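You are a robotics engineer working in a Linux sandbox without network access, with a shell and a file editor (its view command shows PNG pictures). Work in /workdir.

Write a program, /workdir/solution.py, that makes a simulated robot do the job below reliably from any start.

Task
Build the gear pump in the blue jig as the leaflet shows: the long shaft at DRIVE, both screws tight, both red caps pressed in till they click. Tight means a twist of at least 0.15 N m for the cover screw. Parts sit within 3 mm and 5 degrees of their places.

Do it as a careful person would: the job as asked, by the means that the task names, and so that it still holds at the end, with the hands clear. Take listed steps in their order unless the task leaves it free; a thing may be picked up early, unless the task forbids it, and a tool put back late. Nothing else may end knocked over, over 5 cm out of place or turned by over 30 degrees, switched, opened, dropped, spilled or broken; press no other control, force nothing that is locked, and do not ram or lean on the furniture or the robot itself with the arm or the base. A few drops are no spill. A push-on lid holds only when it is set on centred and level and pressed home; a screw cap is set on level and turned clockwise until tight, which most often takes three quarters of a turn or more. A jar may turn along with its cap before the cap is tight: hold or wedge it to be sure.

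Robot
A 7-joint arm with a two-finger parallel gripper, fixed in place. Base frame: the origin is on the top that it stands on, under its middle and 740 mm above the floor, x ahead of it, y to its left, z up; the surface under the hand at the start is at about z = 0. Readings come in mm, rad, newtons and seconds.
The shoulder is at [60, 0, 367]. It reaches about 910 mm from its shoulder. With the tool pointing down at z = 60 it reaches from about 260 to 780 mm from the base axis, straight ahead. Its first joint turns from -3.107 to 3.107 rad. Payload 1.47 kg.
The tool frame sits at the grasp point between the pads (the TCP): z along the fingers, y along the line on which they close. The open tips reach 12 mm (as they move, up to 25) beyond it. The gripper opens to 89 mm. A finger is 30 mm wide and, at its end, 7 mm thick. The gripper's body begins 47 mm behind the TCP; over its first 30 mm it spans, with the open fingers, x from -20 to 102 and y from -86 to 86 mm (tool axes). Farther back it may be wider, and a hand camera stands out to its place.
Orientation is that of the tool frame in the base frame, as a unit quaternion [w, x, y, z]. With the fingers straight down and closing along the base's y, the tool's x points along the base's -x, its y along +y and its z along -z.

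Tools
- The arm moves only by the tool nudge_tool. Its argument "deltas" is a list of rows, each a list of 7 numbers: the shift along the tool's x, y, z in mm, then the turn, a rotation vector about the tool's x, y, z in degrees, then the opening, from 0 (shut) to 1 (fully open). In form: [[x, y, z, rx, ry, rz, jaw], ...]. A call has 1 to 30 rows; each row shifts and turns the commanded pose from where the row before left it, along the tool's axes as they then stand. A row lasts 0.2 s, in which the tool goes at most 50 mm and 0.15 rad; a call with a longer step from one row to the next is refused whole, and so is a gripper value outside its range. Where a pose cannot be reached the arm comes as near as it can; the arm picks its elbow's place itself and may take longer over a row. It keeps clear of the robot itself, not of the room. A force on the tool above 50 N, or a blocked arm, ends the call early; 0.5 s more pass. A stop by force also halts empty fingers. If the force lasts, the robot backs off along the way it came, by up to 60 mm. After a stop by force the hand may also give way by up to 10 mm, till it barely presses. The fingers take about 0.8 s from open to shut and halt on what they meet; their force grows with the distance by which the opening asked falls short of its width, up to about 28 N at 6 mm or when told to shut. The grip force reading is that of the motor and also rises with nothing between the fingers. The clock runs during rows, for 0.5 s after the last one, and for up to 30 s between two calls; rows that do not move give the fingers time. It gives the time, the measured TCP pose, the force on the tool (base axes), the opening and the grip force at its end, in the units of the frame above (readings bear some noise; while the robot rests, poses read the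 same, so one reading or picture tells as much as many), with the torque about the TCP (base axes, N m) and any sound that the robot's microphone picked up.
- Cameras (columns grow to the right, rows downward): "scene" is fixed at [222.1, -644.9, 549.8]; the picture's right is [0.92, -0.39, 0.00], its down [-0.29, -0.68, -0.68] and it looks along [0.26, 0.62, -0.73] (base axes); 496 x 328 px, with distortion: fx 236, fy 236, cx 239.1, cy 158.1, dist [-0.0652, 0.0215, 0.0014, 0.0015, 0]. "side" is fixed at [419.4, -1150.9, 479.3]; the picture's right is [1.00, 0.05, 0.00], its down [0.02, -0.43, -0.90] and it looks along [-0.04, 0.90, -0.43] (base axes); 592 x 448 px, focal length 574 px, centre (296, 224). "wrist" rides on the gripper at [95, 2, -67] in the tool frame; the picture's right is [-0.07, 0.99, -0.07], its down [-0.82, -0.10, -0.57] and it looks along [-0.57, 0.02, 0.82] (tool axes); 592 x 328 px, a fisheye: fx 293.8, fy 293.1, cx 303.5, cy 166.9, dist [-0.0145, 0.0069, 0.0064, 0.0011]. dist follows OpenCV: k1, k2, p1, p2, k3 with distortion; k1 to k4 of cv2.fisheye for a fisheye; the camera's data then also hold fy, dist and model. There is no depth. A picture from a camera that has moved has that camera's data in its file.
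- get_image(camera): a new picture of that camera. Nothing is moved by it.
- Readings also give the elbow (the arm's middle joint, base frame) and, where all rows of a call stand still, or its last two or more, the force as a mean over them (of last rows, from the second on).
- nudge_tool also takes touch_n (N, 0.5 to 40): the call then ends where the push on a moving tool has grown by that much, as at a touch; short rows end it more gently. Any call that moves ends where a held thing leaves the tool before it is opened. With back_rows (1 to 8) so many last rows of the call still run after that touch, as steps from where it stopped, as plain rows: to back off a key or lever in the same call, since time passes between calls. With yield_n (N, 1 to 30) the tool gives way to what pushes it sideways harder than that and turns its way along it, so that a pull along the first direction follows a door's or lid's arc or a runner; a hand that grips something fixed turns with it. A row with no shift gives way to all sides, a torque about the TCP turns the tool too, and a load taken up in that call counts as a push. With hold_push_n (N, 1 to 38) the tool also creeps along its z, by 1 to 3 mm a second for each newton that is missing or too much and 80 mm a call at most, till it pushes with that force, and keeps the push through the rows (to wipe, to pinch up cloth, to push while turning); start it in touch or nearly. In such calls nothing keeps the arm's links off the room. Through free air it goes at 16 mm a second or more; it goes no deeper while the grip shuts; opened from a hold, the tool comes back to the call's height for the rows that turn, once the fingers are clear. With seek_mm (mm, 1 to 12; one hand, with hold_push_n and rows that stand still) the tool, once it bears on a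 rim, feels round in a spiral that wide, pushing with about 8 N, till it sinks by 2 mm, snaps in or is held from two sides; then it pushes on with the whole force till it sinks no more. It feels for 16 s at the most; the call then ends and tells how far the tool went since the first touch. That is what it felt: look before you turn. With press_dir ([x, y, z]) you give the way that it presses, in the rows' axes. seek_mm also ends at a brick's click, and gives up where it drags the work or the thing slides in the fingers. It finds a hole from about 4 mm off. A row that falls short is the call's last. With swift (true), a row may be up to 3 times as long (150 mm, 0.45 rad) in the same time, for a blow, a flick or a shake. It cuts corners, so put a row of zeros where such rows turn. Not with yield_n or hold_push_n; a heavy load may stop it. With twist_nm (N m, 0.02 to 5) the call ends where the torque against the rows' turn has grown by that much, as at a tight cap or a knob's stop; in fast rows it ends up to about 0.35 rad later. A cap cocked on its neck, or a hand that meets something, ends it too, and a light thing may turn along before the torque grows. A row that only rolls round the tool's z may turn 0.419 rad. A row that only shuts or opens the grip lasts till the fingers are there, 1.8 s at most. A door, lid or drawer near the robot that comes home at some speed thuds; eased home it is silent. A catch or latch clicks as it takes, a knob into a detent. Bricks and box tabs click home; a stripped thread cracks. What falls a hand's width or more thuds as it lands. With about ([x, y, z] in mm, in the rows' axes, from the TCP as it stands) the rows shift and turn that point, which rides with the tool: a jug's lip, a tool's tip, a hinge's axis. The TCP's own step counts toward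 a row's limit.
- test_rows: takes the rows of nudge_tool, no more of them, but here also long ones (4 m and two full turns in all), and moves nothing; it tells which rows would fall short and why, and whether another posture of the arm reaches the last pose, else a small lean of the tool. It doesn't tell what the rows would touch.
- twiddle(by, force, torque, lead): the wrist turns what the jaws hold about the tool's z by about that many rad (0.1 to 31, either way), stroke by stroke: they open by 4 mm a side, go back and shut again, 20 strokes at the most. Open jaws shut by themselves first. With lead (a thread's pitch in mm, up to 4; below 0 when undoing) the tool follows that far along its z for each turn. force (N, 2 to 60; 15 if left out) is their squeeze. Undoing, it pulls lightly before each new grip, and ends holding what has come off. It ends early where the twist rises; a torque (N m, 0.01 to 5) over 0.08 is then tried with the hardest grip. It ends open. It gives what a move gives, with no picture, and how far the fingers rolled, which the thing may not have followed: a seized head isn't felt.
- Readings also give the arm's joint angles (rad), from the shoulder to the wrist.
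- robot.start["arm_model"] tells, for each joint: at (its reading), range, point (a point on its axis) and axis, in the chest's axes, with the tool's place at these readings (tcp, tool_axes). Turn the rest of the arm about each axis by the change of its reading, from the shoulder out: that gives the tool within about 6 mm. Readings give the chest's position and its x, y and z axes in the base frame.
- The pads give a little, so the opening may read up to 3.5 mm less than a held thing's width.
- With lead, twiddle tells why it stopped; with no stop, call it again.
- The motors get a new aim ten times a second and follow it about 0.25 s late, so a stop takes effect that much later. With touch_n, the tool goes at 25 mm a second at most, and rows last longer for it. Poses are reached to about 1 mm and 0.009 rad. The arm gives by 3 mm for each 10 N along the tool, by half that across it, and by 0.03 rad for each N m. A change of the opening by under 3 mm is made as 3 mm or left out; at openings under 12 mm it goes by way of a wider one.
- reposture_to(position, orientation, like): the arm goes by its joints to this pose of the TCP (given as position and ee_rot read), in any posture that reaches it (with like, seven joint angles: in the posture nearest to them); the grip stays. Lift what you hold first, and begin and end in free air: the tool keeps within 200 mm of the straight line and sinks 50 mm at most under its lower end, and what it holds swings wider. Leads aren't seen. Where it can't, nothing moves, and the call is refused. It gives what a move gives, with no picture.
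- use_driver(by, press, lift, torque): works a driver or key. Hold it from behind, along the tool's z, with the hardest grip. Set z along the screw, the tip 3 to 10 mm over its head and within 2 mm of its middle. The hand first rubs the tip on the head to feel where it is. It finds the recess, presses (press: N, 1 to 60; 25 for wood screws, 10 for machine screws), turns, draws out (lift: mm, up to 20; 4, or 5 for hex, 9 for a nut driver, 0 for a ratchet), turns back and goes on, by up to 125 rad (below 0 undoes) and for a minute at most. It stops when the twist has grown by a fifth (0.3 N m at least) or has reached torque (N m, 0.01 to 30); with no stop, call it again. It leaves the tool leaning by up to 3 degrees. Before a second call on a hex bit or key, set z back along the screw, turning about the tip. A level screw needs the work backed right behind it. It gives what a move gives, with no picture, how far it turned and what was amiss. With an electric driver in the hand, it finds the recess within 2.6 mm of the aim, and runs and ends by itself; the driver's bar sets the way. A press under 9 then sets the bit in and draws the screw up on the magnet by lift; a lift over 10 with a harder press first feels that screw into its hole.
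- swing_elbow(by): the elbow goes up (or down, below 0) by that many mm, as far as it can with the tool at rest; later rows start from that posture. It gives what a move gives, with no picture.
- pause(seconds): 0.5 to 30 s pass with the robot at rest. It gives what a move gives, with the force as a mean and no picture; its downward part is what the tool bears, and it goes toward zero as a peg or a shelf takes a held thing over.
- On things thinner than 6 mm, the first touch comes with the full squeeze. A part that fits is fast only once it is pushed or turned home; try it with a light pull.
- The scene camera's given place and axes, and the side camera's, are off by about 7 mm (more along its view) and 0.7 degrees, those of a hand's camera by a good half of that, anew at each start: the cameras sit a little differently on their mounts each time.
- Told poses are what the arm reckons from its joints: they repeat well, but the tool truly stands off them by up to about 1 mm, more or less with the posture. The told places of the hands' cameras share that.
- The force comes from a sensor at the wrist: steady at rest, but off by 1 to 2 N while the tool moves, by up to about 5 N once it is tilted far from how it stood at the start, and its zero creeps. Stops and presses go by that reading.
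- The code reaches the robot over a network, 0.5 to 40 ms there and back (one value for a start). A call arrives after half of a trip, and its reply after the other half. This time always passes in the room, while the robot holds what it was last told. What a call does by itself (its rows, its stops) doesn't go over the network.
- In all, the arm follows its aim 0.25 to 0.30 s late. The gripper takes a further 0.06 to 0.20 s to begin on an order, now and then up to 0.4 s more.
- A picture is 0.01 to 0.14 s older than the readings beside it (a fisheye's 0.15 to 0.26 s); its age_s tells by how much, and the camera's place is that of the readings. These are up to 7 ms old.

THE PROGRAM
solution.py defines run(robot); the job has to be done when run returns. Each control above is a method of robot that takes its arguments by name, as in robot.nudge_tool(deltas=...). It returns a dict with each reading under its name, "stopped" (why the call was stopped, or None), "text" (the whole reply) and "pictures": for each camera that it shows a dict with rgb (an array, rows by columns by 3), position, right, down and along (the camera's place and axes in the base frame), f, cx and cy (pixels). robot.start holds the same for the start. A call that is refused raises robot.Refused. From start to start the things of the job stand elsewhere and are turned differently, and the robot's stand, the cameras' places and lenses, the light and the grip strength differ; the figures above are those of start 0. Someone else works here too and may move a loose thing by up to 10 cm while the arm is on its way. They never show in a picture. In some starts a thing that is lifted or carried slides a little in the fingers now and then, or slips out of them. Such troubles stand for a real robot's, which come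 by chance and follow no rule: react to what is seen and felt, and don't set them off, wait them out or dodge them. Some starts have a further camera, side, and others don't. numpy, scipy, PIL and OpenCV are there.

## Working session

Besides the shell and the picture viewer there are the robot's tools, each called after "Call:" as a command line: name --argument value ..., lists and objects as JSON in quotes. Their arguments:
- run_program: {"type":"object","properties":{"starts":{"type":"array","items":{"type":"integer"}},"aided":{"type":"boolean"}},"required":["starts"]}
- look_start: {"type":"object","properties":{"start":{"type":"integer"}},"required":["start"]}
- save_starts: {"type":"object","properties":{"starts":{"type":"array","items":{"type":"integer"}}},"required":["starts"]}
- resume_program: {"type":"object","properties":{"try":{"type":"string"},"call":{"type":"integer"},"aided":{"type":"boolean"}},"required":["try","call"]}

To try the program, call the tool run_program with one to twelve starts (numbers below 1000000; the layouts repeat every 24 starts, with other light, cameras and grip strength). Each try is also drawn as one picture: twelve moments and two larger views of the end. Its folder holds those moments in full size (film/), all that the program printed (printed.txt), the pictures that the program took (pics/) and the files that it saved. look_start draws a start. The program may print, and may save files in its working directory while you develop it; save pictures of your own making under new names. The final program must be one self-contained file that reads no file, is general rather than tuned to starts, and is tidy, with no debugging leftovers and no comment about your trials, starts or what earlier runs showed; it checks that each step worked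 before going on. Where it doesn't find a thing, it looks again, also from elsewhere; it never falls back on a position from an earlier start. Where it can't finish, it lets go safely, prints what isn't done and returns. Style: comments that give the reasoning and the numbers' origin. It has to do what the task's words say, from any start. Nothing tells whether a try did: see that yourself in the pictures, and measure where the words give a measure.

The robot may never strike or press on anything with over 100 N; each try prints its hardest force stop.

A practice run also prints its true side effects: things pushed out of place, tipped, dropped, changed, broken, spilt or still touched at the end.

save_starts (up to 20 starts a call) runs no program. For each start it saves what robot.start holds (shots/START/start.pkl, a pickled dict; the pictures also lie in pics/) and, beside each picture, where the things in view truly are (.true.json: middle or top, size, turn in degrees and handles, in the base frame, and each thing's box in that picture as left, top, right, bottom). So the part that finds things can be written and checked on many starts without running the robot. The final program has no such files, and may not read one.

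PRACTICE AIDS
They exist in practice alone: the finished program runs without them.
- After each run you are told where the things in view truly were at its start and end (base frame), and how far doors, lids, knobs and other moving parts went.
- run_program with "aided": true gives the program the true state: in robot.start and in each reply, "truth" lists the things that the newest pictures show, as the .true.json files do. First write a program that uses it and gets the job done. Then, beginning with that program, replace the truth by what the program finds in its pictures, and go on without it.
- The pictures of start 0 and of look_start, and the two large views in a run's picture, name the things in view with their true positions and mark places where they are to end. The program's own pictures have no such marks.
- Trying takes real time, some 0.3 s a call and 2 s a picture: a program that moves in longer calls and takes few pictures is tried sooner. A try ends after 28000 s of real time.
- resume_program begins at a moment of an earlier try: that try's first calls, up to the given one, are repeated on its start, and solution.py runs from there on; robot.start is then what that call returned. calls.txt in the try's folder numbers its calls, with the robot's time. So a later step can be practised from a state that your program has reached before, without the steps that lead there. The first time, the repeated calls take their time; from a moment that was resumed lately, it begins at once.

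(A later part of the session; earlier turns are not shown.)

View /workdir/v/a.png

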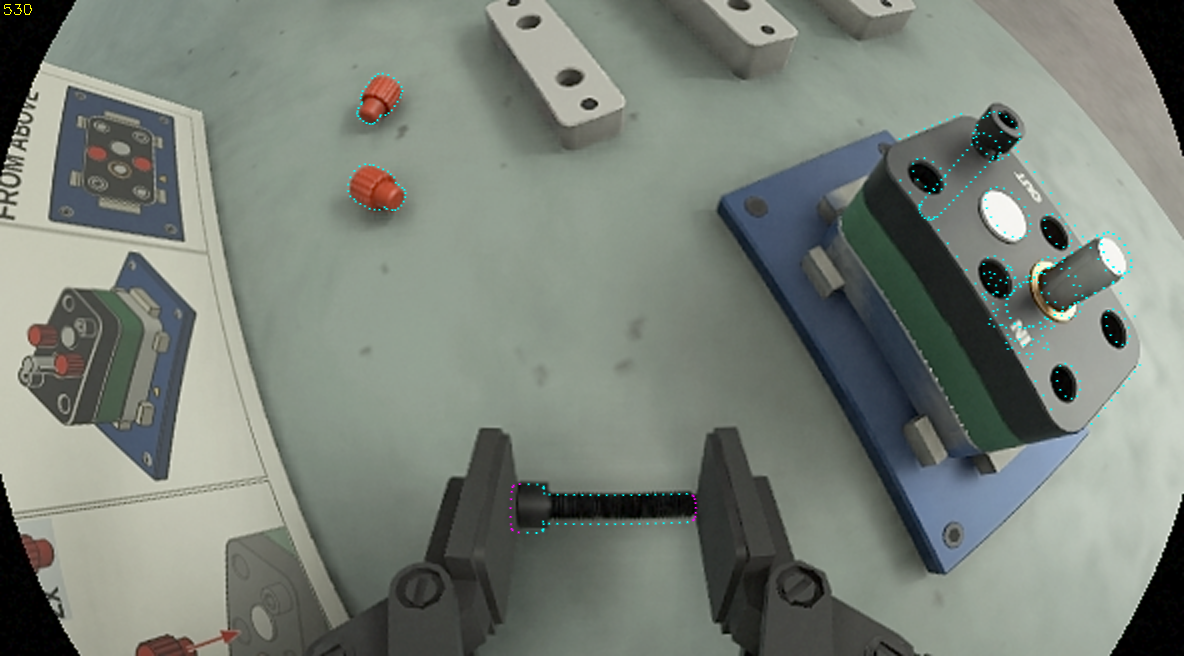

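```bash
cd /workdir && for r in runs/0{3[0-9],4[0-9]}_start*; do grep -H -A0 "GRIP" $r/log.txt 2>/dev/null | cut -c1-130; done; ./ev 044_start57 440 900 | grep -v PUMP | head -90
```

```text
runs/030_start0/log.txt: 100  154.7 GRIP end plate tip moved [ 0.3 -0.3  1.3] rot [0. 0. 0.] q 0.67
--
runs/030_start0/log.txt: 134  196.5 GRIP bush tip moved [0. 0. 0.] rot [ 0. -0. -0.] q 0.60
--
runs/030_start0/log.txt: 179  245.0 GRIP bush tip moved [0. 0. 0.] rot [-0. -0. -0.] q 0.63
--
runs/030_start0/log.txt: 222  293.6 GRIP dowel tip moved [0. 0. 0.] rot [ 0. -0. -0.] q 0.39
--
runs/030_start0/log.txt: 260  337.1 GRIP dowel tip moved [0. 0. 0.] rot [-0.  0. -0.] q 0.30
--
runs/030_start0/log.txt: 328  420.0 GRIP housing tip moved [0. 0. 0.] rot [ 0.  0. -0.] q 0.58
--
runs/030_start0/log.txt: 366  468.5 GRIP drive gear tip moved [0. 0. 0.] rot [ 0. -0. -0.] q 0.52
--
runs/030_start0/log.txt: 398  509.7 GRIP idler gear tip moved [0. 0. 0.] rot [0. 0. 0.] q 0.55
--
runs/030_start0/log.txt: 439  567.7 GRIP cover tip moved [0. 0. 0.] rot [0. 0. 0.] q 0.68
--
runs/030_start0/log.txt: 478  618.4 GRIP screw tip moved [0. 0. 0.] rot [-0.  0. -0.] q 0.59
--
runs/030_start0/log.txt: 514  662.9 GRIP screw tip moved [0. 0. 0.] rot [0. 0. 0.] q 0.80
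--
runs/030_start0/log.txt: 537  694.6 GRIP screw tip moved [0. 0. 0.] rot [-0.  0.  0.] q 0.83
--
runs/030_start0/log.txt: 560  722.3 GRIP screw tip moved [0. 0. 0.] rot [ 0. -0.  0.] q 0.72
--
runs/030_start0/log.txt: 585  751.8 GRIP screw tip moved [0. 0. 0.] rot [ 0.  0. -0.] q 0.87
--
runs/030_start0/log.txt: 608  780.3 GRIP screw tip moved [0. 0. 0.] rot [-0. -0.  0.] q 0.86
--
runs/030_start0/log.txt: 633  810.3 GRIP screw tip moved [0. 0. 0.] rot [ 0. -0.  0.] q 0.87
--
runs/030_start0/log.txt: 656  838.3 GRIP screw tip moved [0. 0. 0.] rot [-0. -0.  0.] q 0.84
--
runs/030_start0/log.txt: 679  866.1 GRIP screw tip moved [0. 0. 0.] rot [ 0. -0. -0.] q 0.84
--
runs/030_start0/log.txt: 704  895.9 GRIP screw tip moved [0. 0. 0.] rot [ 0.  0. -0.] q 0.83
runs/030_start1/log.txt: 103  155.0 GRIP end plate tip moved [0. 0. 0.] rot [-0.  0. -0.] q 0.57
--
runs/030_start1/log.txt: 139  199.9 GRIP bush tip moved [0. 0. 0.] rot [-0. -0.  0.] q 0.64
--
runs/030_start1/log.txt: 209  288.6 GRIP bush tip moved [0. 0. 0.] rot [-0.  0.  0.] q 0.84
--
runs/030_start1/log.txt: 259  346.7 GRIP dowel tip moved [0. 0. 0.] rot [-0.  0.  0.] q 0.24
--
runs/030_start1/log.txt: 303  397.9 GRIP dowel tip moved [-0.2  0.1 -2.5] rot [0.  0.1 0. ] q 0.37
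--
runs/030_start1/log.txt: 351  453.2 GRIP housing tip moved [0. 0. 0.] rot [ 0.  0. -0.] q 0.66
--
runs/030_start1/log.txt: 388  500.9 GRIP drive gear tip moved [0. 0. 0.] rot [-0. -0.  0.] q 0.44
--
runs/030_start1/log.txt: 426  554.7 GRIP idler gear tip moved [0. 0. 0.] rot [-0. -0.  0.] q 0.54
--
runs/030_start1/log.txt: 453  593.2 GRIP idler gear tip moved [-1.4  0.5  3.5] rot [-0.  -1.1  3.4] q 0.65
--
runs/030_start1/log.txt: 491  645.2 GRIP cover tip moved [0. 0. 0.] rot [ 0. -0.  0.] q 0.78
--
runs/030_start1/log.txt: 560  744.3 GRIP screw tip moved [0. 0. 0.] rot [-0.  0.  0.] q 0.37
--
runs/030_start1/log.txt: 611  807.2 GRIP screw tip moved [0. 0. 0.] rot [-0. -0.  0.] q 0.75
--
runs/030_start1/log.txt: 640  850.3 GRIP screw tip moved [0. 0. 0.] rot [-0.  0. -0.] q 0.38
--
runs/030_start1/log.txt: 684  914.1 GRIP hex key tip moved [-2.2  0.4 -0.6] rot [-0.  -1.6  0. ] q 0.94
--
runs/030_start1/log.txt: 809 1145.5 GRIP hex key tip moved [-0.2  0.1  3.8] rot [ 0.   0.1 -0. ] q 0.92
--
runs/030_start1/log.txt: 845 1199.2 GRIP hex key tip moved [-1.3  0.3  2. ] rot [-0.  -0.9  0. ] q 0.95
--
runs/030_start1/log.txt: 872 1250.7 GRIP hex key tip moved [0. 0. 0.] rot [-0.  0.  0.] q 0.54
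--
runs/030_start1/log.txt: 991 1473.6 GRIP hex key tip moved [-1.1  0.9  3.3] rot [ 0.   0.2 -0. ] q 0.93
--
runs/030_start1/log.txt:1040 1536.7 GRIP hex key tip moved [-0.8  1.  -0.9] rot [-0.  -0.7  0. ] q 0.87
--
runs/030_start1/log.txt:1066 1583.1 GRIP hex key tip moved [0. 0. 0.] rot [-0.  0.  0.] q 0.59
--
runs/030_start1/log.txt:1110 1644.9 GRIP hex key tip moved [-2.5  0.8 -0.7] rot [-0.  -1.7  0. ] q 0.89
--
runs/030_start1/log.txt:1127 1668.8 GRIP hex key tip moved [1.6 0.  0.4] rot [ 0.  -0.2 -0. ] q 0.92
--
runs/030_start1/log.txt:1164 1724.1 GRIP hex key tip moved [-3.3  1.4 -0.5] rot [ 0.  -1.9 -0. ] q 0.87
--
runs/030_start1/log.txt:1275 1937.5 GRIP hex key tip moved [ 0.4 -0.7  9.2] rot [ 0.   0.9 -0. ] q 0.90
--
runs/030_start1/log.txt:1326 1995.4 GRIP hex key tip moved [0. 0. 0.] rot [-0.  0.  0.] q 0.88
runs/030_start10/log.txt:  95  156.3 GRIP end plate tip moved [0. 0. 0.] rot [ 0.  0. -0.] q 0.53
--
runs/030_start10/log.txt: 148  226.2 GRIP bush tip moved [0. 0. 0.] rot [-0. -0.  0.] q 0.53
--
runs/030_start10/log.txt: 246  343.0 GRIP bush tip moved [0. 0. 0.] rot [-0. -0. -0.] q 0.61
--
runs/030_start10/log.txt: 297  407.4 GRIP bush tip moved [0. 0. 0.] rot [ 0. -0. -0.] q 0.66
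--
runs/030_start10/log.txt: 347  465.8 GRIP dowel tip moved [0. 0. 0.] rot [-0.  0. -0.] q 0.48
--
runs/030_start10/log.txt: 388  513.9 GRIP dowel tip moved [ 0.1  0.2 -1.6] rot [-0.   0.1  0. ] q 0.60
--
runs/030_start10/log.txt: 437  572.4 GRIP housing tip moved [0. 0. 0.] rot [ 0. -0. -0.] q 0.72
--
runs/030_start10/log.txt: 470  613.3 GRIP drive gear tip moved [0. 0. 0.] rot [-0.  0.  0.] q 0.52
--
runs/030_start10/log.txt: 504  658.4 GRIP idler gear tip moved [0. 0. 0.] rot [ 0. -0.  0.] q 0.53
--
runs/030_start10/log.txt: 547  715.5 GRIP cover tip moved [0. 0. 0.] rot [0. 0. 0.] q 0.77
--
runs/030_start10/log.txt: 585  772.4 GRIP screw tip moved [0. 0. 0.] rot [ 0. -0.  0.] q 0.45
--
runs/030_start10/log.txt: 624  826.9 GRIP screw tip moved [0. 0. 0.] rot [ 0. -0.  0.] q 0.90
--
runs/030_start10/log.txt: 654  869.4 GRIP screw tip moved [0. 0. 0.] rot [-0.  0.  0.] q 0.70
--
runs/030_start10/log.txt: 696  931.0 GRIP hex key tip moved [0. 0. 0.] rot [ 0. -0.  0.] q 0.57
--
runs/030_start10/log.txt: 821 1160.5 GRIP hex key tip moved [-0.3  0.3  4.4] rot [ 0.  -0.7 -0. ] q 0.94
--
runs/030_start10/log.txt: 870 1224.0 GRIP hex key tip moved [0. 0. 0.] rot [-0. -0.  0.] q 0.88
--
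runs/030_start10/log.txt: 963 1381.4 GRIP hex key tip moved [0. 0. 0.] rot [-0. -0.  0.] q 0.75
--
runs/030_start10/log.txt:1000 1434.0 GRIP hex key tip moved [0. 0. 0.] rot [0. 0. 0.] q 0.90
--
runs/030_start10/log.txt:1018 1458.2 GRIP hex key tip moved [0. 0. 0.] rot [0. 0. 0.] q 0.84
--
runs/030_start10/log.txt:1107 1603.0 GRIP hex key tip moved [ 0.6 -0.1  6.1] rot [-0.   0.9  0. ] q 0.89
runs/030_start12/log.txt: 102  152.2 GRIP end plate tip moved [ 0.3 -0.   1.7] rot [-0.   0.3  0.9] q 0.72
--
runs/030_start12/log.txt: 137  194.3 GRIP bush tip moved [0. 0. 0.] rot [-0. -0. -0.] q 0.70
--
runs/030_start12/log.txt: 182  246.7 GRIP bush tip moved [0. 0. 0.] rot [ 0.  0. -0.] q 0.73
--
runs/030_start12/log.txt: 225  296.4 GRIP dowel tip moved [0. 0. 0.] rot [-0. -0. -0.] q 0.37
--
runs/030_start12/log.txt: 271  349.5 GRIP dowel tip moved [0. 0. 0.] rot [-0. -0.  0.] q 0.49
--
runs/030_start12/log.txt: 313  400.4 GRIP housing tip moved [0. 0. 0.] rot [-0. -0.  0.] q 0.70
--
runs/030_start12/log.txt: 355  453.4 GRIP drive gear tip moved [0. 0. 0.] rot [-0.  0.  0.] q 0.41
--
runs/030_start12/log.txt: 388  495.8 GRIP idler gear tip moved [0. 0. 0.] rot [ 0. -0.  0.] q 0.62
--
runs/030_start12/log.txt: 412  529.2 GRIP idler gear tip moved [0. 0. 0.] rot [ 0. -0.  0.] q 0.67
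--
runs/030_start12/log.txt: 437  564.5 GRIP idler gear tip moved [-1.7 -0.6  1.9] rot [-0.3 -1.7 19.1] q 0.61
--
runs/030_start12/log.txt: 463  599.4 GRIP idler gear tip moved [0. 0. 0.] rot [-0.  0.  0.] q 0.58
--
runs/030_start12/log.txt: 487  633.8 GRIP idler gear tip moved [0. 0. 0.] rot [ 0. -0.  0.] q 0.45
--
runs/030_start12/log.txt: 513  667.9 GRIP idler gear tip moved [0. 0. 0.] rot [ 0. -0. -0.] q 0.61
--
runs/030_start12/log.txt: 537  702.1 GRIP idler gear tip moved [-1.4 -0.5  1.3] rot [-0.4 -2.1 17.3] q 0.61
--
runs/030_start12/log.txt: 562  736.2 GRIP idler gear tip moved [0. 0. 0.] rot [-0. -0.  0.] q 0.59
--
runs/030_start12/log.txt: 588  770.9 GRIP idler gear tip moved [-1.5 -0.7  1.5] rot [-0.4 -2.2 18.1] q 0.68
--
runs/030_start12/log.txt: 613  806.0 GRIP idler gear tip moved [0. 0. 0.] rot [ 0. -0. -0.] q 0.64
--
runs/030_start12/log.txt: 637  838.6 GRIP idler gear tip moved [0. 0. 0.] rot [-0. -0. -0.] q 0.60
--
runs/030_start12/log.txt: 691  917.9 GRIP idler gear tip moved [-0.9 -0.5  3.2] rot [-0.2  1.2  0.1] q 0.66
--
runs/030_start12/log.txt: 716  952.7 GRIP idler gear tip moved [0. 0. 0.] rot [ 0.  0. -0.] q 0.61
--
runs/030_start12/log.txt: 740  984.1 GRIP idler gear tip moved [0. 0. 0.] rot [ 0. -0.  0.] q 0.61
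--
runs/030_start12/log.txt: 763 1015.3 GRIP idler gear tip moved [0. 0. 0.] rot [-0. -0.  0.] q 0.57
--
runs/030_start12/log.txt: 787 1046.7 GRIP idler gear tip moved [0. 0. 0.] rot [-0. -0.  0.] q 0.56
--
runs/030_start12/log.txt: 809 1077.1 GRIP idler gear tip moved [0. 0. 0.] rot [ 0. -0. -0.] q 0.48
--
runs/030_start12/log.txt: 833 1107.6 GRIP idler gear tip moved [0. 0. 0.] rot [ 0. -0. -0.] q 0.63
--
runs/030_start12/log.txt: 855 1137.7 GRIP idler gear tip moved [0. 0. 0.] rot [0. 0. 0.] q 0.47
--
runs/030_start12/log.txt: 878 1167.0 GRIP idler gear tip moved [0. 0. 0.] rot [ 0. -0. -0.] q 0.56
--
runs/030_start12/log.txt: 902 1198.9 GRIP idler gear tip moved [0. 0. 0.] rot [-0.  0. -0.] q 0.35
--
runs/030_start12/log.txt: 926 1229.2 GRIP idler gear tip moved [0. 0. 0.] rot [-0.  0. -0.] q 0.46
--
runs/030_start12/log.txt: 950 1260.6 GRIP idler gear tip moved [0. 0. 0.] rot [ 0. -0. -0.] q 0.53
--
runs/030_start12/log.txt: 974 1291.8 GRIP idler gear tip moved [0. 0. 0.] rot [-0.  0.  0.] q 0.57
--
runs/030_start12/log.txt: 997 1322.7 GRIP idler gear tip moved [0. 0. 0.] rot [-0. -0. -0.] q 0.58
--
runs/030_start12/log.txt:1021 1353.3 GRIP idler gear tip moved [0. 0. 0.] rot [ 0. -0. -0.] q 0.48
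--
runs/030_start12/log.txt:1046 1387.3 GRIP idler gear tip moved [0. 0. 0.] rot [ 0. -0.  0.] q 0.54
--
runs/030_start12/log.txt:1113 1490.2 GRIP idler gear tip moved [0. 0. 0.] rot [-0.  0. -0.] q 0.26
--
runs/030_start12/log.txt:1141 1532.2 GRIP idler gear tip moved [-0.2 -0.4  2.6] rot [ 0.   0.7 -0. ] q 0.68
--
runs/030_start12/log.txt:1167 1569.8 GRIP idler gear tip moved [0. 0. 0.] rot [-0.  0.  0.] q 0.62
--
runs/030_start12/log.txt:1193 1603.5 GRIP idler gear tip moved [0. 0. 0.] rot [ 0. -0. -0.] q 0.54
--
runs/030_start12/log.txt:1217 1636.7 GRIP idler gear tip moved [0. 0. 0.] rot [-0. -0. -0.] q 0.55
--
runs/030_start12/log.txt:1241 1668.8 GRIP idler gear tip moved [0. 0. 0.] rot [ 0. -0. -0.] q 0.65
--
runs/030_start12/log.txt:1265 1703.4 GRIP idler gear tip moved [-2.1 -0.3  2. ] rot [-0.2 -1.5 17.3] q 0.68
--
runs/030_start12/log.txt:1289 1736.8 GRIP idler gear tip moved [0. 0. 0.] rot [ 0. -0. -0.] q 0.70
--
runs/030_start12/log.txt:1313 1770.2 GRIP idler gear tip moved [-1.2 -0.8  1. ] rot [-0.4 -2.1 17.6] q 0.65
--
runs/030_start12/log.txt:1337 1805.8 GRIP idler gear tip moved [0. 0. 0.] rot [-0.  0.  0.] q 0.48
--
runs/030_start12/log.txt:1361 1840.1 GRIP idler gear tip moved [-1.6 -0.8  1.3] rot [-0.3 -1.7 17.3] q 0.59
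--
runs/030_start12/log.txt:1386 1875.1 GRIP idler gear tip moved [0. 0. 0.] rot [-0. -0.  0.] q 0.62
--
runs/030_start12/log.txt:1412 1909.5 GRIP idler gear tip moved [-1.5 -0.6  2. ] rot [-0.2 -1.  18.5] q 0.66
--
runs/030_start12/log.txt:1436 1942.7 GRIP idler gear tip moved [0. 0. 0.] rot [0. 0. 0.] q 0.56
--
runs/030_start12/log.txt:1462 1978.6 GRIP idler gear tip moved [0. 0. 0.] rot [-0. -0.  0.] q 0.48
--
runs/030_start12/log.txt:1486 2010.2 GRIP idler gear tip moved [0. 0. 0.] rot [-0. -0. -0.] q 0.33
--
runs/030_start12/log.txt:1512 2044.8 GRIP idler gear tip moved [0. 0. 0.] rot [ 0. -0. -0.] q 0.45
--
runs/030_start12/log.txt:1538 2080.2 GRIP idler gear tip moved [0. 0. 0.] rot [0. 0. 0.] q 0.66
runs/030_start13/log.txt: 105  161.6 GRIP end plate tip moved [0. 0. 0.] rot [-0. -0. -0.] q 0.75
--
runs/030_start13/log.txt: 139  203.6 GRIP bush tip moved [0. 0. 0.] rot [ 0. -0.  0.] q 0.66
--
runs/030_start13/log.txt: 186  257.2 GRIP bush tip moved [0. 0. 0.] rot [ 0. -0.  0.] q 0.77
--
runs/030_start13/log.txt: 231  312.8 GRIP dowel tip moved [-1.6 -0.1 -0.6] rot [ 0.  -0.2  0. ] q 0.64
--
runs/030_start13/log.txt: 273  362.6 GRIP dowel tip moved [ 0.4 -0.  -2.5] rot [-0.   0.2 -0. ] q 0.69
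--
runs/030_start13/log.txt: 314  415.1 GRIP housing tip moved [0. 0. 0.] rot [-0. -0. -0.] q 0.71
runs/030_start2/log.txt:  99  155.2 GRIP end plate tip moved [0. 0. 0.] rot [ 0.  0. -0.] q 0.58
--
runs/030_start2/log.txt: 168  250.4 GRIP bush tip moved [0. 0. 0.] rot [ 0. -0.  0.] q 0.77
--
runs/030_start2/log.txt: 191  279.9 GRIP bush tip moved [0. 0. 0.] rot [ 0. -0.  0.] q 0.67
--
runs/030_start2/log.txt: 236  332.6 GRIP bush tip moved [0. 0. 0.] rot [0. 0. 0.] q 0.72
--
runs/030_start2/log.txt: 276  381.8 GRIP dowel tip moved [0. 0. 0.] rot [-0. -0. -0.] q 0.36
--
runs/030_start2/log.txt: 321  434.1 GRIP dowel tip moved [ 1.4  0.1 -1.3] rot [-0.   2.3 -0. ] q 0.47
--
runs/030_start2/log.txt: 369  491.9 GRIP housing tip moved [0. 0. 0.] rot [-0. -0.  0.] q 0.61
--
runs/030_start2/log.txt: 403  541.9 GRIP drive gear tip moved [0. 0. 0.] rot [ 0. -0. -0.] q 0.32
--
runs/030_start2/log.txt: 432  585.9 GRIP drive gear tip moved [0. 0. 0.] rot [ 0. -0.  0.] q 0.41
--
runs/030_start2/log.txt: 468  635.5 GRIP idler gear tip moved [0. 0. 0.] rot [-0.  0. -0.] q 0.58
--
runs/030_start2/log.txt: 502  687.5 GRIP cover tip moved [0. 0. 0.] rot [ 0. -0. -0.] q 0.63
--
runs/030_start2/log.txt: 536  732.6 GRIP screw tip moved [0. 0. 0.] rot [-0.  0. -0.] q 0.49
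--
runs/030_start2/log.txt: 568  773.9 GRIP screw tip moved [0. 0. 0.] rot [-0.  0.  0.] q 0.75
--
runs/030_start2/log.txt: 606  831.5 GRIP hex key tip moved [0. 0. 0.] rot [ 0.  0. -0.] q 0.86
--
runs/030_start2/log.txt: 721 1059.5 GRIP hex key tip moved [0. 0. 0.] rot [ 0.  0. -0.] q 0.90
--
runs/030_start2/log.txt: 766 1120.9 GRIP hex key tip moved [-3.5  1.  -1.1] rot [-0.  -2.1  0. ] q 0.93
--
runs/030_start2/log.txt: 811 1207.4 GRIP hex key tip moved [-4.2  1.2 -0.6] rot [-0.   0.2  0. ] q 0.84
--
runs/030_start2/log.txt: 894 1385.5 GRIP hex key tip moved [-3.4  1.6 -0.3] rot [-0.   0.4  0. ] q 0.93
--
runs/030_start2/log.txt: 966 1477.2 GRIP cap tip moved [0. 0. 0.] rot [-0. -0.  0.] q 0.76
--
runs/030_start2/log.txt: 994 1515.6 GRIP cap tip moved [0. 0. 0.] rot [ 0. -0.  0.] q 0.63
--
runs/030_start2/log.txt:1020 1551.7 GRIP cap tip moved [0. 0. 0.] rot [-0. -0.  0.] q 0.65
--
runs/030_start2/log.txt:1059 1607.1 GRIP cap tip moved [0. 0. 0.] rot [ 0.  0. -0.] q 0.62
--
runs/030_start2/log.txt:1086 1646.4 GRIP cap tip moved [0. 0. 0.] rot [-0.  0.  0.] q 0.70
runs/030_start4/log.txt:  93  141.8 GRIP end plate tip moved [0. 0. 0.] rot [0. 0. 0.] q 0.61
--
runs/030_start4/log.txt: 126  187.4 GRIP bush tip moved [0. 0. 0.] rot [ 0. -0. -0.] q 0.73
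--
runs/030_start4/log.txt: 170  251.0 GRIP bush tip moved [0. 0. 0.] rot [ 0. -0. -0.] q 0.43
--
runs/030_start4/log.txt: 194  281.8 GRIP bush tip moved [0. 0. 0.] rot [0. 0. 0.] q 0.82
--
runs/030_start4/log.txt: 242  337.5 GRIP dowel tip moved [0. 0. 0.] rot [0. 0. 0.] q 0.38
< truncated lines 294-1056 >
...0
--
runs/039_start17/log.txt: 301  418.8 GRIP dowel tip moved [0. 0. 0.] rot [0. 0. 0.] q 0.38
--
runs/039_start17/log.txt: 342  470.3 GRIP housing tip moved [0. 0. 0.] rot [-0.  0.  0.] q 0.61
--
runs/039_start17/log.txt: 383  523.7 GRIP drive gear tip moved [0. 0. 0.] rot [-0. -0. -0.] q 0.43
runs/039_start19/log.txt: 102  154.1 GRIP end plate tip moved [0. 0. 0.] rot [ 0. -0. -0.] q 0.60
--
runs/039_start19/log.txt: 135  197.8 GRIP bush tip moved [0. 0. 0.] rot [ 0. -0. -0.] q 0.45
--
runs/039_start19/log.txt: 181  253.3 GRIP bush tip moved [0. 0. 0.] rot [ 0. -0. -0.] q 0.73
--
runs/039_start19/log.txt: 231  315.2 GRIP dowel tip moved [0. 0. 0.] rot [ 0.  0. -0.] q 0.30
--
runs/039_start19/log.txt: 271  366.3 GRIP dowel tip moved [0. 0. 0.] rot [ 0.  0. -0.] q 0.42
--
runs/039_start19/log.txt: 309  418.3 GRIP housing tip moved [0. 0. 0.] rot [-0.  0. -0.] q 0.72
--
runs/039_start19/log.txt: 341  463.8 GRIP drive gear tip moved [0. 0. 0.] rot [-0. -0. -0.] q 0.48
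--
runs/039_start19/log.txt: 377  510.7 GRIP idler gear tip moved [0. 0. 0.] rot [-0.  0.  0.] q 0.44
--
runs/039_start19/log.txt: 423  573.1 GRIP cover tip moved [0. 0. 0.] rot [-0.  0. -0.] q 0.80
--
runs/039_start19/log.txt: 461  624.2 GRIP screw tip moved [0. 0. 0.] rot [ 0. -0.  0.] q 0.95
--
runs/039_start19/log.txt: 492  663.2 GRIP screw tip moved [0. 0. 0.] rot [ 0. -0.  0.] q 0.80
--
runs/039_start19/log.txt: 527  715.3 GRIP screw tip moved [0. 0. 0.] rot [ 0. -0.  0.] q 0.93
--
runs/039_start19/log.txt: 557  756.4 GRIP screw tip moved [0. 0. 0.] rot [0. 0. 0.] q 0.80
--
runs/039_start19/log.txt: 802 1215.7 GRIP cap tip moved [0. 0. 0.] rot [0. 0. 0.] q 0.66
--
runs/039_start19/log.txt: 829 1251.2 GRIP cap tip moved [0. 0. 0.] rot [ 0. -0.  0.] q 0.50
--
runs/039_start19/log.txt: 872 1311.5 GRIP cap tip moved [0. 0. 0.] rot [ 0. -0.  0.] q 0.67
runs/039_start20/log.txt:  98  149.1 GRIP end plate tip moved [0. 0. 0.] rot [-0. -0.  0.] q 0.59
--
runs/039_start20/log.txt: 130  187.3 GRIP bush tip moved [0. 0. 0.] rot [-0.  0. -0.] q 0.78
--
runs/039_start20/log.txt: 180  253.4 GRIP bush tip moved [0. 0. 0.] rot [ 0. -0. -0.] q 0.76
--
runs/039_start20/log.txt: 222  302.6 GRIP dowel tip moved [0. 0. 0.] rot [-0. -0.  0.] q 0.47
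--
runs/039_start20/log.txt: 265  352.3 GRIP dowel tip moved [0. 0. 0.] rot [-0.  0. -0.] q 0.19
--
runs/039_start20/log.txt: 312  410.1 GRIP housing tip moved [0. 0. 0.] rot [ 0.  0. -0.] q 0.68
--
runs/039_start20/log.txt: 347  454.8 GRIP drive gear tip moved [0. 0. 0.] rot [ 0.  0. -0.] q 0.57
--
runs/039_start20/log.txt: 383  499.6 GRIP idler gear tip moved [0. 0. 0.] rot [0. 0. 0.] q 0.50
--
runs/039_start20/log.txt: 417  546.5 GRIP cover tip moved [0. 0. 0.] rot [ 0.  0. -0.] q 0.75
--
runs/039_start20/log.txt: 456  595.8 GRIP screw tip moved [0. 0. 0.] rot [-0.  0. -0.] q 0.55
--
runs/039_start20/log.txt: 494  643.5 GRIP screw tip moved [0. 0. 0.] rot [ 0. -0. -0.] q 0.46
--
runs/039_start20/log.txt: 771 1152.2 GRIP cap tip moved [0. 0. 0.] rot [-0. -0.  0.] q 0.61
--
runs/039_start20/log.txt: 822 1218.5 GRIP cap tip moved [0. 0. 0.] rot [0. 0. 0.] q 0.74
runs/039_start22/log.txt: 156  245.4 GRIP end plate tip moved [ 0.4  1.  -4.3] rot [ 0.  0. -0.] q 0.46
--
runs/039_start22/log.txt: 195  296.9 GRIP bush tip moved [0. 0. 0.] rot [ 0. -0.  0.] q 0.72
--
runs/039_start22/log.txt: 242  357.3 GRIP bush tip moved [0. 0. 0.] rot [ 0.  0. -0.] q 0.63
--
runs/039_start22/log.txt: 294  424.1 GRIP dowel tip moved [0. 0. 0.] rot [-0. -0. -0.] q 0.44
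--
runs/039_start22/log.txt: 338  482.3 GRIP dowel tip moved [0. 0. 0.] rot [-0.  0.  0.] q 0.39
--
runs/039_start22/log.txt: 383  540.7 GRIP housing tip moved [0. 0. 0.] rot [ 0.  0. -0.] q 0.60
--
runs/039_start22/log.txt: 422  596.1 GRIP drive gear tip moved [0. 0. 0.] rot [ 0.  0. -0.] q 0.57
--
runs/039_start22/log.txt: 484  682.8 GRIP idler gear tip moved [0. 0. 0.] rot [ 0. -0.  0.] q 0.34
--
runs/039_start22/log.txt: 510  720.2 GRIP idler gear tip moved [0. 0. 0.] rot [0. 0. 0.] q 0.42
--
runs/039_start22/log.txt: 549  779.9 GRIP cover tip moved [0. 0. 0.] rot [ 0. -0.  0.] q 0.72
--
runs/039_start22/log.txt: 641  923.8 GRIP screw tip moved [0. 0. 0.] rot [ 0. -0. -0.] q 0.66
--
runs/039_start22/log.txt: 680  980.2 GRIP screw tip moved [0. 0. 0.] rot [-0. -0.  0.] q 0.80
--
runs/039_start22/log.txt:1125 1740.7 GRIP cap tip moved [0. 0. 0.] rot [0. 0. 0.] q 0.63
--
runs/039_start22/log.txt:1171 1800.4 GRIP cap tip moved [0. 0. 0.] rot [-0. -0. -0.] q 0.54
runs/039_start23/log.txt: 101  162.1 GRIP end plate tip moved [0. 0. 0.] rot [-0. -0.  0.] q 0.43
--
runs/039_start23/log.txt: 136  207.4 GRIP bush tip moved [0. 0. 0.] rot [-0.  0.  0.] q 0.66
--
runs/039_start23/log.txt: 180  257.2 GRIP bush tip moved [0. 0. 0.] rot [-0. -0.  0.] q 0.68
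--
runs/039_start23/log.txt: 222  307.1 GRIP dowel tip moved [0. 0. 0.] rot [-0. -0.  0.] q 0.25
--
runs/039_start23/log.txt: 268  360.3 GRIP dowel tip moved [0. 0. 0.] rot [ 0. -0.  0.] q 0.37
--
runs/039_start23/log.txt: 328  436.1 GRIP housing tip moved [-0.2  0.5  4.9] rot [ 0.  -0.5  0. ] q 0.74
--
runs/039_start23/log.txt: 372  492.0 GRIP drive gear tip moved [0. 0. 0.] rot [-0.  0. -0.] q 0.40
--
runs/039_start23/log.txt: 411  540.2 GRIP idler gear tip moved [0. 0. 0.] rot [0. 0. 0.] q 0.49
--
runs/039_start23/log.txt: 456  601.9 GRIP cover tip moved [0. 0. 0.] rot [-0. -0.  0.] q 0.56
--
runs/039_start23/log.txt: 494  653.2 GRIP screw tip moved [0. 0. 0.] rot [ 0. -0.  0.] q 0.54
--
runs/039_start23/log.txt: 534  708.6 GRIP screw tip moved [-2.2  0.  -5.6] rot [ 0.  -7.5  0. ] q 0.47
--
runs/039_start23/log.txt: 983 1459.4 GRIP cap tip moved [0. 0. 0.] rot [ 0.  0. -0.] q nan
--
runs/039_start23/log.txt:1070 1575.0 GRIP cap tip moved [-3.7  0.1  3.7] rot [0.  5.6 0. ] q 0.89
--
runs/039_start23/log.txt:1094 1604.9 GRIP cap tip moved [0. 0. 0.] rot [ 0. -0. -0.] q 0.58
runs/039_start25/log.txt: 102  158.2 GRIP end plate tip moved [0. 0. 0.] rot [ 0.  0. -0.] q 0.67
--
runs/039_start25/log.txt: 134  199.3 GRIP bush tip moved [0. 0. 0.] rot [-0.  0. -0.] q 0.88
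--
runs/039_start25/log.txt: 204  286.7 GRIP bush tip moved [0. 0. 0.] rot [-0. -0.  0.] q 0.67
--
runs/039_start25/log.txt: 245  335.3 GRIP dowel tip moved [0. 0. 0.] rot [ 0. -0. -0.] q 0.21
--
runs/039_start25/log.txt: 285  382.2 GRIP dowel tip moved [0. 0. 0.] rot [ 0. -0. -0.] q 0.37
--
runs/039_start25/log.txt: 343  448.6 GRIP housing tip moved [0. 0. 0.] rot [-0. -0.  0.] q 0.76
--
runs/039_start25/log.txt: 377  493.3 GRIP drive gear tip moved [0. 0. 0.] rot [-0. -0.  0.] q 0.36
--
runs/039_start25/log.txt: 413  542.0 GRIP idler gear tip moved [0. 0. 0.] rot [-0.  0. -0.] q 0.63
--
runs/039_start25/log.txt: 437  573.8 GRIP idler gear tip moved [0. 0. 0.] rot [-0.  0.  0.] q 0.44
--
runs/039_start25/log.txt: 472  623.2 GRIP cover tip moved [0. 0. 0.] rot [ 0. -0. -0.] q 0.71
--
runs/039_start25/log.txt: 505  668.2 GRIP screw tip moved [0. 0. 0.] rot [-0.  0.  0.] q 0.71
--
runs/039_start25/log.txt: 562  739.4 GRIP screw tip moved [0. 0. 0.] rot [-0. -0. -0.] q 0.90
--
runs/039_start25/log.txt: 591  778.7 GRIP screw tip moved [0. 0. 0.] rot [-0.  0.  0.] q 0.64
--
runs/039_start25/log.txt: 634  838.5 GRIP screw tip moved [0. 0. 0.] rot [-0. -0.  0.] q 0.52
--
runs/039_start25/log.txt:1022 1509.5 GRIP cap tip moved [0. 0. 0.] rot [-0.  0. -0.] q 0.83
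--
runs/039_start25/log.txt:1049 1544.7 GRIP cap tip moved [0. 0. 0.] rot [ 0.  0. -0.] q 0.71
--
runs/039_start25/log.txt:1076 1582.7 GRIP cap tip moved [0. 0. 0.] rot [ 0. -0.  0.] q 0.63
runs/039_start32/log.txt: 107  159.8 GRIP end plate tip moved [0. 0. 0.] rot [ 0. -0. -0.] q 0.72
--
runs/039_start32/log.txt: 143  219.8 GRIP bush tip moved [0. 0. 0.] rot [-0.  0.  0.] q 0.92
--
runs/039_start32/log.txt: 167  249.5 GRIP bush tip moved [0. 0. 0.] rot [-0.  0. -0.] q 0.59
--
runs/039_start32/log.txt: 210  305.4 GRIP bush tip moved [0. 0. 0.] rot [ 0.  0. -0.] q 0.62
--
runs/039_start32/log.txt: 254  356.4 GRIP dowel tip moved [0. 0. 0.] rot [-0. -0. -0.] q 0.41
--
runs/039_start32/log.txt: 298  406.7 GRIP dowel tip moved [0. 0. 0.] rot [ 0.  0. -0.] q 0.37
--
runs/039_start32/log.txt: 345  462.2 GRIP housing tip moved [0. 0. 0.] rot [ 0. -0.  0.] q 0.68
--
runs/039_start32/log.txt: 376  504.2 GRIP drive gear tip moved [0. 0. 0.] rot [ 0. -0. -0.] q 0.48
--
runs/039_start32/log.txt: 412  548.8 GRIP idler gear tip moved [0. 0. 0.] rot [-0. -0. -0.] q 0.20
--
runs/039_start32/log.txt: 465  618.7 GRIP cover tip moved [0. 0. 0.] rot [-0. -0.  0.] q 0.88
--
runs/039_start32/log.txt: 501  668.8 GRIP screw tip moved [0. 0. 0.] rot [-0.  0. -0.] q 0.68
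--
runs/039_start32/log.txt: 553  735.5 GRIP screw tip moved [0. 0. 0.] rot [-0. -0. -0.] q 0.45
--
runs/039_start32/log.txt: 793 1189.3 GRIP cap tip moved [0. 0. 0.] rot [ 0. -0. -0.] q 0.67
--
runs/039_start32/log.txt: 820 1226.5 GRIP cap tip moved [0. 0. 0.] rot [-0. -0. -0.] q 0.69
--
runs/039_start32/log.txt: 849 1267.5 GRIP cap tip moved [0. 0. 0.] rot [ 0.  0. -0.] q 0.61
--
runs/039_start32/log.txt: 893 1321.7 GRIP cap tip moved [0. 0. 0.] rot [ 0.  0. -0.] q 0.81
--
runs/039_start32/log.txt: 922 1360.3 GRIP cap tip moved [0. 0. 0.] rot [ 0. -0.  0.] q 0.61
runs/039_start45/log.txt: 123  188.7 GRIP end plate tip moved [-0.6  0.7  1.9] rot [0. 0. 0.] q 0.68
--
runs/039_start45/log.txt: 155  231.7 GRIP bush tip moved [-0.   1.1  1. ] rot [ 0. -0.  0.] q 0.85
--
runs/039_start45/log.txt: 201  284.7 GRIP bush tip moved [0. 0. 0.] rot [-0.  0. -0.] q 0.74
--
runs/039_start45/log.txt: 244  335.5 GRIP dowel tip moved [0. 0. 0.] rot [ 0. -0.  0.] q 0.17
--
runs/039_start45/log.txt: 282  381.3 GRIP dowel tip moved [0. 0. 0.] rot [ 0. -0. -0.] q 0.39
--
runs/039_start45/log.txt: 330  439.1 GRIP housing tip moved [0.1 0.3 1.6] rot [ 0.  0. -0.] q 0.78
--
runs/039_start45/log.txt: 366  485.8 GRIP drive gear tip moved [0. 0. 0.] rot [-0.  0. -0.] q 0.53
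--
runs/039_start45/log.txt: 400  528.8 GRIP idler gear tip moved [0. 0. 0.] rot [ 0. -0.  0.] q 0.25
--
runs/039_start45/log.txt: 463  614.0 GRIP cover tip moved [0. 0. 0.] rot [0. 0. 0.] q 0.72
--
runs/039_start45/log.txt: 504  667.2 GRIP screw tip moved [0. 0. 0.] rot [-0. -0. -0.] q 0.70
--
runs/039_start45/log.txt: 558  741.2 GRIP screw tip moved [0. 0. 0.] rot [0. 0. 0.] q 0.36
--
runs/039_start45/log.txt: 588  779.7 GRIP screw tip moved [0. 0. 0.] rot [-0. -0. -0.] q 0.59
--
runs/039_start45/log.txt:1027 1548.7 GRIP cap tip moved [0. 0. 0.] rot [0. 0. 0.] q 0.50
--
runs/039_start45/log.txt:1071 1608.2 GRIP cap tip moved [-2.   1.2 -0.1] rot [ 0. -0. -0.] q 0.80
runs/040_start38/log.txt:1070 1585.9 GRIP cap tip moved [-0.1  0.   4. ]
runs/040_start40/log.txt: 621  822.1 GRIP cover tip moved [0. 0. 8.]
runs/041_start42/log.txt: 450  615.7 GRIP idler gear tip moved [-6.1  0.   2.2]
--
runs/041_start42/log.txt:1454 2154.7 GRIP cap tip moved [-6.5  0.  -0.1]
runs/044_start58/log.txt: 530  732.2 GRIP screw tip moved [-11.4   0.1   9.8]
 463 637.4 LOWERED idler gear calls 12 off [-0.1 -0.2 -0.6 -0.1 -0.5 -0.1]
 471 649.8 TAMP idler gear 0.2
 484 664.3 RECOGNISE 2 views 1s cover [-65.9 -125.3 -2.] T0 ev15.9
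 484 664.3 MOVE cover 0s seat=(0, 0, 36) pick h149 l0 place h-180 l0 w54.0 open64.0 short-0.0 [-0. 0. 10.1] [0.3 -0.8 36.]
 502 689.9 LOWERED cover calls 5 off [-0.4 0. -0.1 0.1 -0.1 -0.5]
 507 698.3 TAMP cover -0.2
 518 708.8 RECOGNISE 2 views 1s screw [230.9 -61.2 -4.2] T85 ev6.4
 518 708.8 MOVE screw 1s seat=None pick h-161 l-8 place h-41 l-8 w7.8 open12.8 short-0.0 [-26.6 0. 16.3] [-18. -114.3 -6.1]
 545 746.7 RECOGNISE 2 views 1s screw [0.3 -130.9 -4.2] T85 ev7.3
 545 746.7 MOVE screw 0s seat=(33, -16, 12) pick h138 l1 place h-79 l-84 w13.0 open23.0 short8.1 [4. -0. 18.5] [33.7 -15.5 17.]
 571 781.7 PRINT screw: it has keeled over between the fingers
 591 806.0 RECOGNISE 2 views 1s screw [-0.1 -130.3 -4.2] T85 ev7.5
 591 806.0 MOVE screw 0s seat=(33, -16, 12) pick h168 l1 place h-79 l-84 w13.0 open23.0 short8.1 [4. -0. 18.5] [33.7 -15.5 17.]
 600 818.8 PRINT screw: the part slipped out of the fingers
 608 827.7 RECOGNISE 2 views 1s screw [331.8 -30.9 -4.2] T85 ev7.0
 608 827.7 MOVE none 0s
 624 849.9 RECOGNISE 2 views 1s screw [323.9 -31.1 -4.2] T86 ev6.1
 624 849.9 MOVE none 0s
 624 849.9 PRINT screw: the fingers can neither take the part nor shove it
 632 859.6 RECOGNISE 2 views 0s screw [324. -31.2 -4.2] T85 ev6.1
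 632 859.6 MOVE none 0s
 632 859.6 PRINT screw: the fingers can neither take the part nor shove it
 640 871.4 RECOGNISE 2 views 0s screw [90.7 -173.2 -4.2] T86 ev7.7
 648 879.1 RECOGNISE 2 views 1s screw [91. -173.4 -4.2] T85 ev7.3
 648 879.1 MOVE screw 0s seat=(33, -16, 12) pick h-22 l15 place h-79 l-70 w13.0 open23.0 short13.6 [9.8 -0. 19.6] [33.7 -15.5 17.]
 657 892.3 PRINT screw: the part slipped out of the fingers
 665 903.9 RECOGNISE 2 views 1s screw [74.2 -168.9 -4.2] T85 ev7.3
 665 903.9 MOVE screw 0s seat=(33, -16, 12) pick h-44 l1 place h-79 l-84 w13.0 open23.0 short8.1 [4. -0. 18.5] [33.7 -15.5 17.]
 676 923.3 PRINT screw: the part slipped out of the fingers
 684 932.7 RECOGNISE 2 views 1s screw [324.3 -30.7 -4.2] T85 ev5.9
 684 932.7 MOVE none 0s
 701 956.3 RECOGNISE 2 views 1s screw [325.1 -31.3 -4.2] T85 ev4.0
 701 956.3 MOVE none 0s
 701 956.3 PRINT screw: the fingers can neither take the part nor shove it
 709 965.9 RECOGNISE 2 views 0s screw [324.8 -30.7 -4.2] T85 ev6.1
 709 965.9 MOVE none 0s
 726 989.2 RECOGNISE 2 views 1s screw [324.2 -30.6 -4.2] T85 ev5.8
 726 989.2 MOVE none 0s
 726 989.2 PRINT screw: the fingers can neither take the part nor shove it
 734 999.7 RECOGNISE 2 views 0s screw LOST
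 751 1018.4 RECOGNISE 6 views 1s screw [-70.8 -80.2 -4.2] T85 ev7.4
 759 1027.0 RECOGNISE 2 views 1s screw [-71.7 -79.6 -4.2] T85 ev7.7
 759 1027.0 MOVE screw 0s seat=(33, -16, 12) pick h-134 l1 place h-89 l-84 w13.0 open18.0 short15.9 [12. 0. 19.5] [33.7 -15.5 17.]
 776 1051.6 LOWERED screw calls 4 off [0. -0.1 0.7 0. -0. 0.2]
 785 1064.0 TAMP screw 4.8
 797 1075.1 RECOGNISE 2 views 1s screw [324.1 -31.2 -4.2] T86 ev5.9
 797 1075.1 MOVE none 0s
 797 1075.1 PRINT screw: the fingers can neither take the part nor shove it
 805 1084.5 RECOGNISE 2 views 1s screw [324. -31.2 -4.2] T85 ev6.0
 805 1084.5 MOVE none 0s
 805 1084.5 PRINT screw: the fingers can neither take the part nor shove it
 813 1093.8 RECOGNISE 2 views 0s screw [324. -31.2 -4.2] T85 ev6.0
 813 1093.8 MOVE none 0s
 813 1093.8 PRINT screw: the fingers can neither take the part nor shove it
 821 1103.5 RECOGNISE 2 views 1s screw [325.8 -31.5 -4.2] T85 ev3.0
 821 1103.5 MOVE screw 0s seat=None pick h166 l-28 place h91 l-28 w48.0 open51.2 short-0.0 [-11.1 -23.9 17.4] [-23.9 -130.5 -6.1]
 848 1137.3 RECOGNISE 2 views 1s screw [0.4 -127.5 -4.2] T85 ev7.1
 848 1137.3 MOVE screw 0s seat=(-33, 16, 12) pick h-173 l-6 place h169 l-91 w13.0 open23.0 short7.8 [4. 0. 20.] [-33.5 15.7 17.]
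 872 1171.3 LOWERED screw calls 9 off [-0.3 -0.5 -1.2 0. -0.2 0.]
 879 1184.8 TAMP screw 4.7
 887 1195.7 TAMP screw 4.9
 894 1204.6 TAMP screw 4.7
```

```bash
cd /workdir && python3 rl.py 044_start57 608 624 701 821; W=140 ./lg 044_start57 608 618; grep -n "RACKS\|KEY_HOLDER\|KEY_HANDLE\|JIG_STOPS\|JIG_OUTLINE" src/04_camera.py | head; cat t43.py t22.py
```

```text
 608 827.7 fit/find/close_views/picture PIC
 608 827.7 RECOGNISE 2 views 1s screw [331.8 -30.9 -4.2] T85 ev7.0
 608 827.7 MOVE none 0s
 609 832.0 fit/advance/rake/approach/hover/travel/cross [347.8 -46.9 89.1] F [-2.2 0. -0.1] T 0.00 -0.26 0.08 w 0.0 
 610 833.4 fit/advance/rake/approach/hover/travel [348.9 -47. 45.4] F [-1.8 -0.2 0.1] T 0.03 -0.23 0.08 w 0.0 
 611 834.3 fit/advance/rake/approach/settle [348.1 -46.8 44.] F [-1.8 0. 0.1] T 0.01 -0.20 0.07 w 0.0 
 612 836.7 fit/advance/rake/feel [347.7 -46.8 18.5] F [-1.6 -0.2 0.9] T 0.00 -0.20 0.05 w 0.0 stopped in row 9: the force on the tool change
 613 837.7 fit/advance/rake [347.4 -46.6 19.4] F [-1.8 0.1 0.2] T 0.00 -0.20 0.05 w 0.0 
 614 839.7 fit/advance/rake/feel [326.7 -54.6 20.] F [-1.8 0.1 0.1] T 0.00 -0.20 0.05 w 0.0 
 615 841.6 fit/advance/rake/withdraw [325.9 -54.7 44.7] F [-1.8 0. -0.1] T 0.01 -0.22 0.06 w 0.0 
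 616 843.1 fit/find/close_views/travel/glide [325.9 -55.1 89.6] F [-1.9 0. 0.] T 0.00 -0.23 0.07 w 0.0 
 617 844.6 fit/find/close_views/travel/cross [256.8 -49.2 106.7] F [-0.6 0.2 0.7] T 0.02 -0.06 0.02 w 0.0 
 618 845.6 fit/find/close_views/travel [257.9 -47.8 106.3] F [-1. 0.1 0.6] T 0.00 -0.11 0.03 w 0.0 
207:JIG_OUTLINE = rectangle(-75, 75, -45, 45)
208:JIG_STOPS = ([rectangle(47, 56, -16, 16, 10) * [x, 1, 1] for x in (-1, 1)]
214:RACKS = [rectangle(130, 320, -35, -5, 12), rectangle(135, 265, -132, -88, 8), rectangle(125, 220, 56, 84, 6)]
215:KEY_HOLDER = rectangle(282, 338, 55, 95, 40)
216:KEY_HANDLE = rectangle(272, 348, 64, 86, 111)
231:        self.rims = np.vstack([sides(JIG_OUTLINE, 4, 6)] + [sides(corners - [0, 0, 1.2], 6, 6) for corners in racks])
"""hard places: args kind x y yaw tilt"""
from t19 import *
np.set_printoptions(precision=0, suppress=True, linewidth=200)
def trial(s,K,x,y,yaw,tilt,verbose=False):
    job,B=mk(s); jy=heading_of(B.jig); i=next(i for i,st in enumerate(STEPS) if st.kind is K); step=STEPS[i]
    for st in STEPS[:i]:
        p=next(p for p in B.parts if p.kind is st.kind and p.seat is None); p.seen=None; p.seat=shift(*st.seat)
    part=next(p for p in B.parts if p.kind is K); put(part,B.top@shift(x,y,0)@spin('z',yaw),tilt); seq=''
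    room=B.room(part); pts=place(part.seen.pose,np.vstack([K.skin,(K.skin+K.skin[::-1])/2])); pts[:,2]=B.top[2,3]+1
    if room.above(pts,0,70).min()<0: return None
    for k in range(6):
        try:
            m=job.choose_move(part,step)
            if m: w=job.hand.way_out(m.pose@m.grip,m.opening,place(m.pose,K.skin)); return seq+'M',w[0],point(w[1])
            a,b=Planner(job.arm,room).rake(part.seen,B.top); seq+='R'; w=job.hand.way_out(a,0); print('    way',w[0],point(w[1]),B.room().above(place(raised(between(np.eye(4),w[1],20),w[0]),job.arm.outline(a,0)),1.6,66).min())
        except Setback as e: return seq+'!!'
        zz=[0,0,part.seen.spot[2,3]+1.2]; c=[15*np.sign(lean_of(a)),0,tip_reach(0)]
        rod=place(part.seen.pose,[[0,0,5],[0,0,K.length-5]] if not isinstance(K,Slab) else [[-19,0,0],[19,0,0]])*[1,1,0]+zz
        new=Planner(job.arm,room).shoved(rod,27 if isinstance(K,Slab) else K.sections[:,2].mean(),np.linspace(point(a,*c),point(b,*c),40)[None]*[1,1,0]+zz)[0,-1]
        if verbose: print('   RAKE',K.name,'h%.0f l%.0f r%.1f'%(wrap(heading_of(a)-jy),lean_of(a),a[2,1]),*place(inverse(B.jig),[point(a,*c),point(b,*c),*rod,*new])[:,:2].round())
        M=shift(*new[0])@spin('z',bearing(new[1]-new[0])-bearing(rod[1]-rod[0]))@shift(*-rod[0]); put(part,M@part.seen.spot,part.seen.tilt)
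    return seq+'!!loop'
if __name__=='__main__':
    for a in ((17,SCREW,228.2,-77,168,85.5),(17,SCREW,220.4,-79.4,173,85.5),(17,SCREW,200,-81,177,85.5),(17,SCREW,200,-81,3,85.5),(17,SCREW,220,-42,183,85.5),(14,SCREW,383,53,70,85.5),(1,IDLER_GEAR,266,-58,42,90)):
        t=time.time(); print(a[0],a[2:],trial(*a,True),'%.0fs'%(time.time()-t))
from t19 import *
from collections import Counter
def why(job,part,goals,most=400):
    B=job.bench; jy=heading_of(B.jig); P=Planner(job.arm,B.room(part)); C=Counter(); seen=set()
    for number,pose,grip,w,o in P.picks(part.seen,goals):
        if number in seen: continue
        seen.add(number); a=pose@grip; key='w%.0f pick l%.0f place l%.0f'%(w,lean_of(a),lean_of(goals.poses[0]@grip))
        if not P.reaches(a): C[key+' pick unreachable']+=1; continue
        tools=goals.poses@grip; ok=np.isfinite(P.awkwardness(tools)); f=ok&(P.finger_room(tools,w+7,1.6)>=-goals.short); b=f&(P.body_room(tools,w+7,1.6)>=-goals.short)
        C[key+(' awk' if not ok.any() else ' finger' if not f.any() else ' body' if not b.any() else ' OK' if any(P.reaches(t) for t in tools[b]) else ' unreachable')]+=1
        if len(seen)>most: break
    for k in sorted(C): print('   ',k,C[k])
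if __name__=='__main__':
    job,B=mk(2); jy=heading_of(B.jig)
    for step in STEPS[:6]:
        p=next(p for p in B.parts if p.kind is step.kind and p.seat is None); p.seen=None; p.seat=shift(*step.seat)
    part=next(p for p in B.parts if p.kind is DRIVE_GEAR)
    put(part,B.top@shift(-28,-119,0)@spin('z',-22),115)
    print('seat'); why(job,part,job.seat_goals(STEPS[6]),4000)
    print('up'); why(job,part,job.resting_goals(DRIVE_GEAR,np.eye(4)),4000)
```

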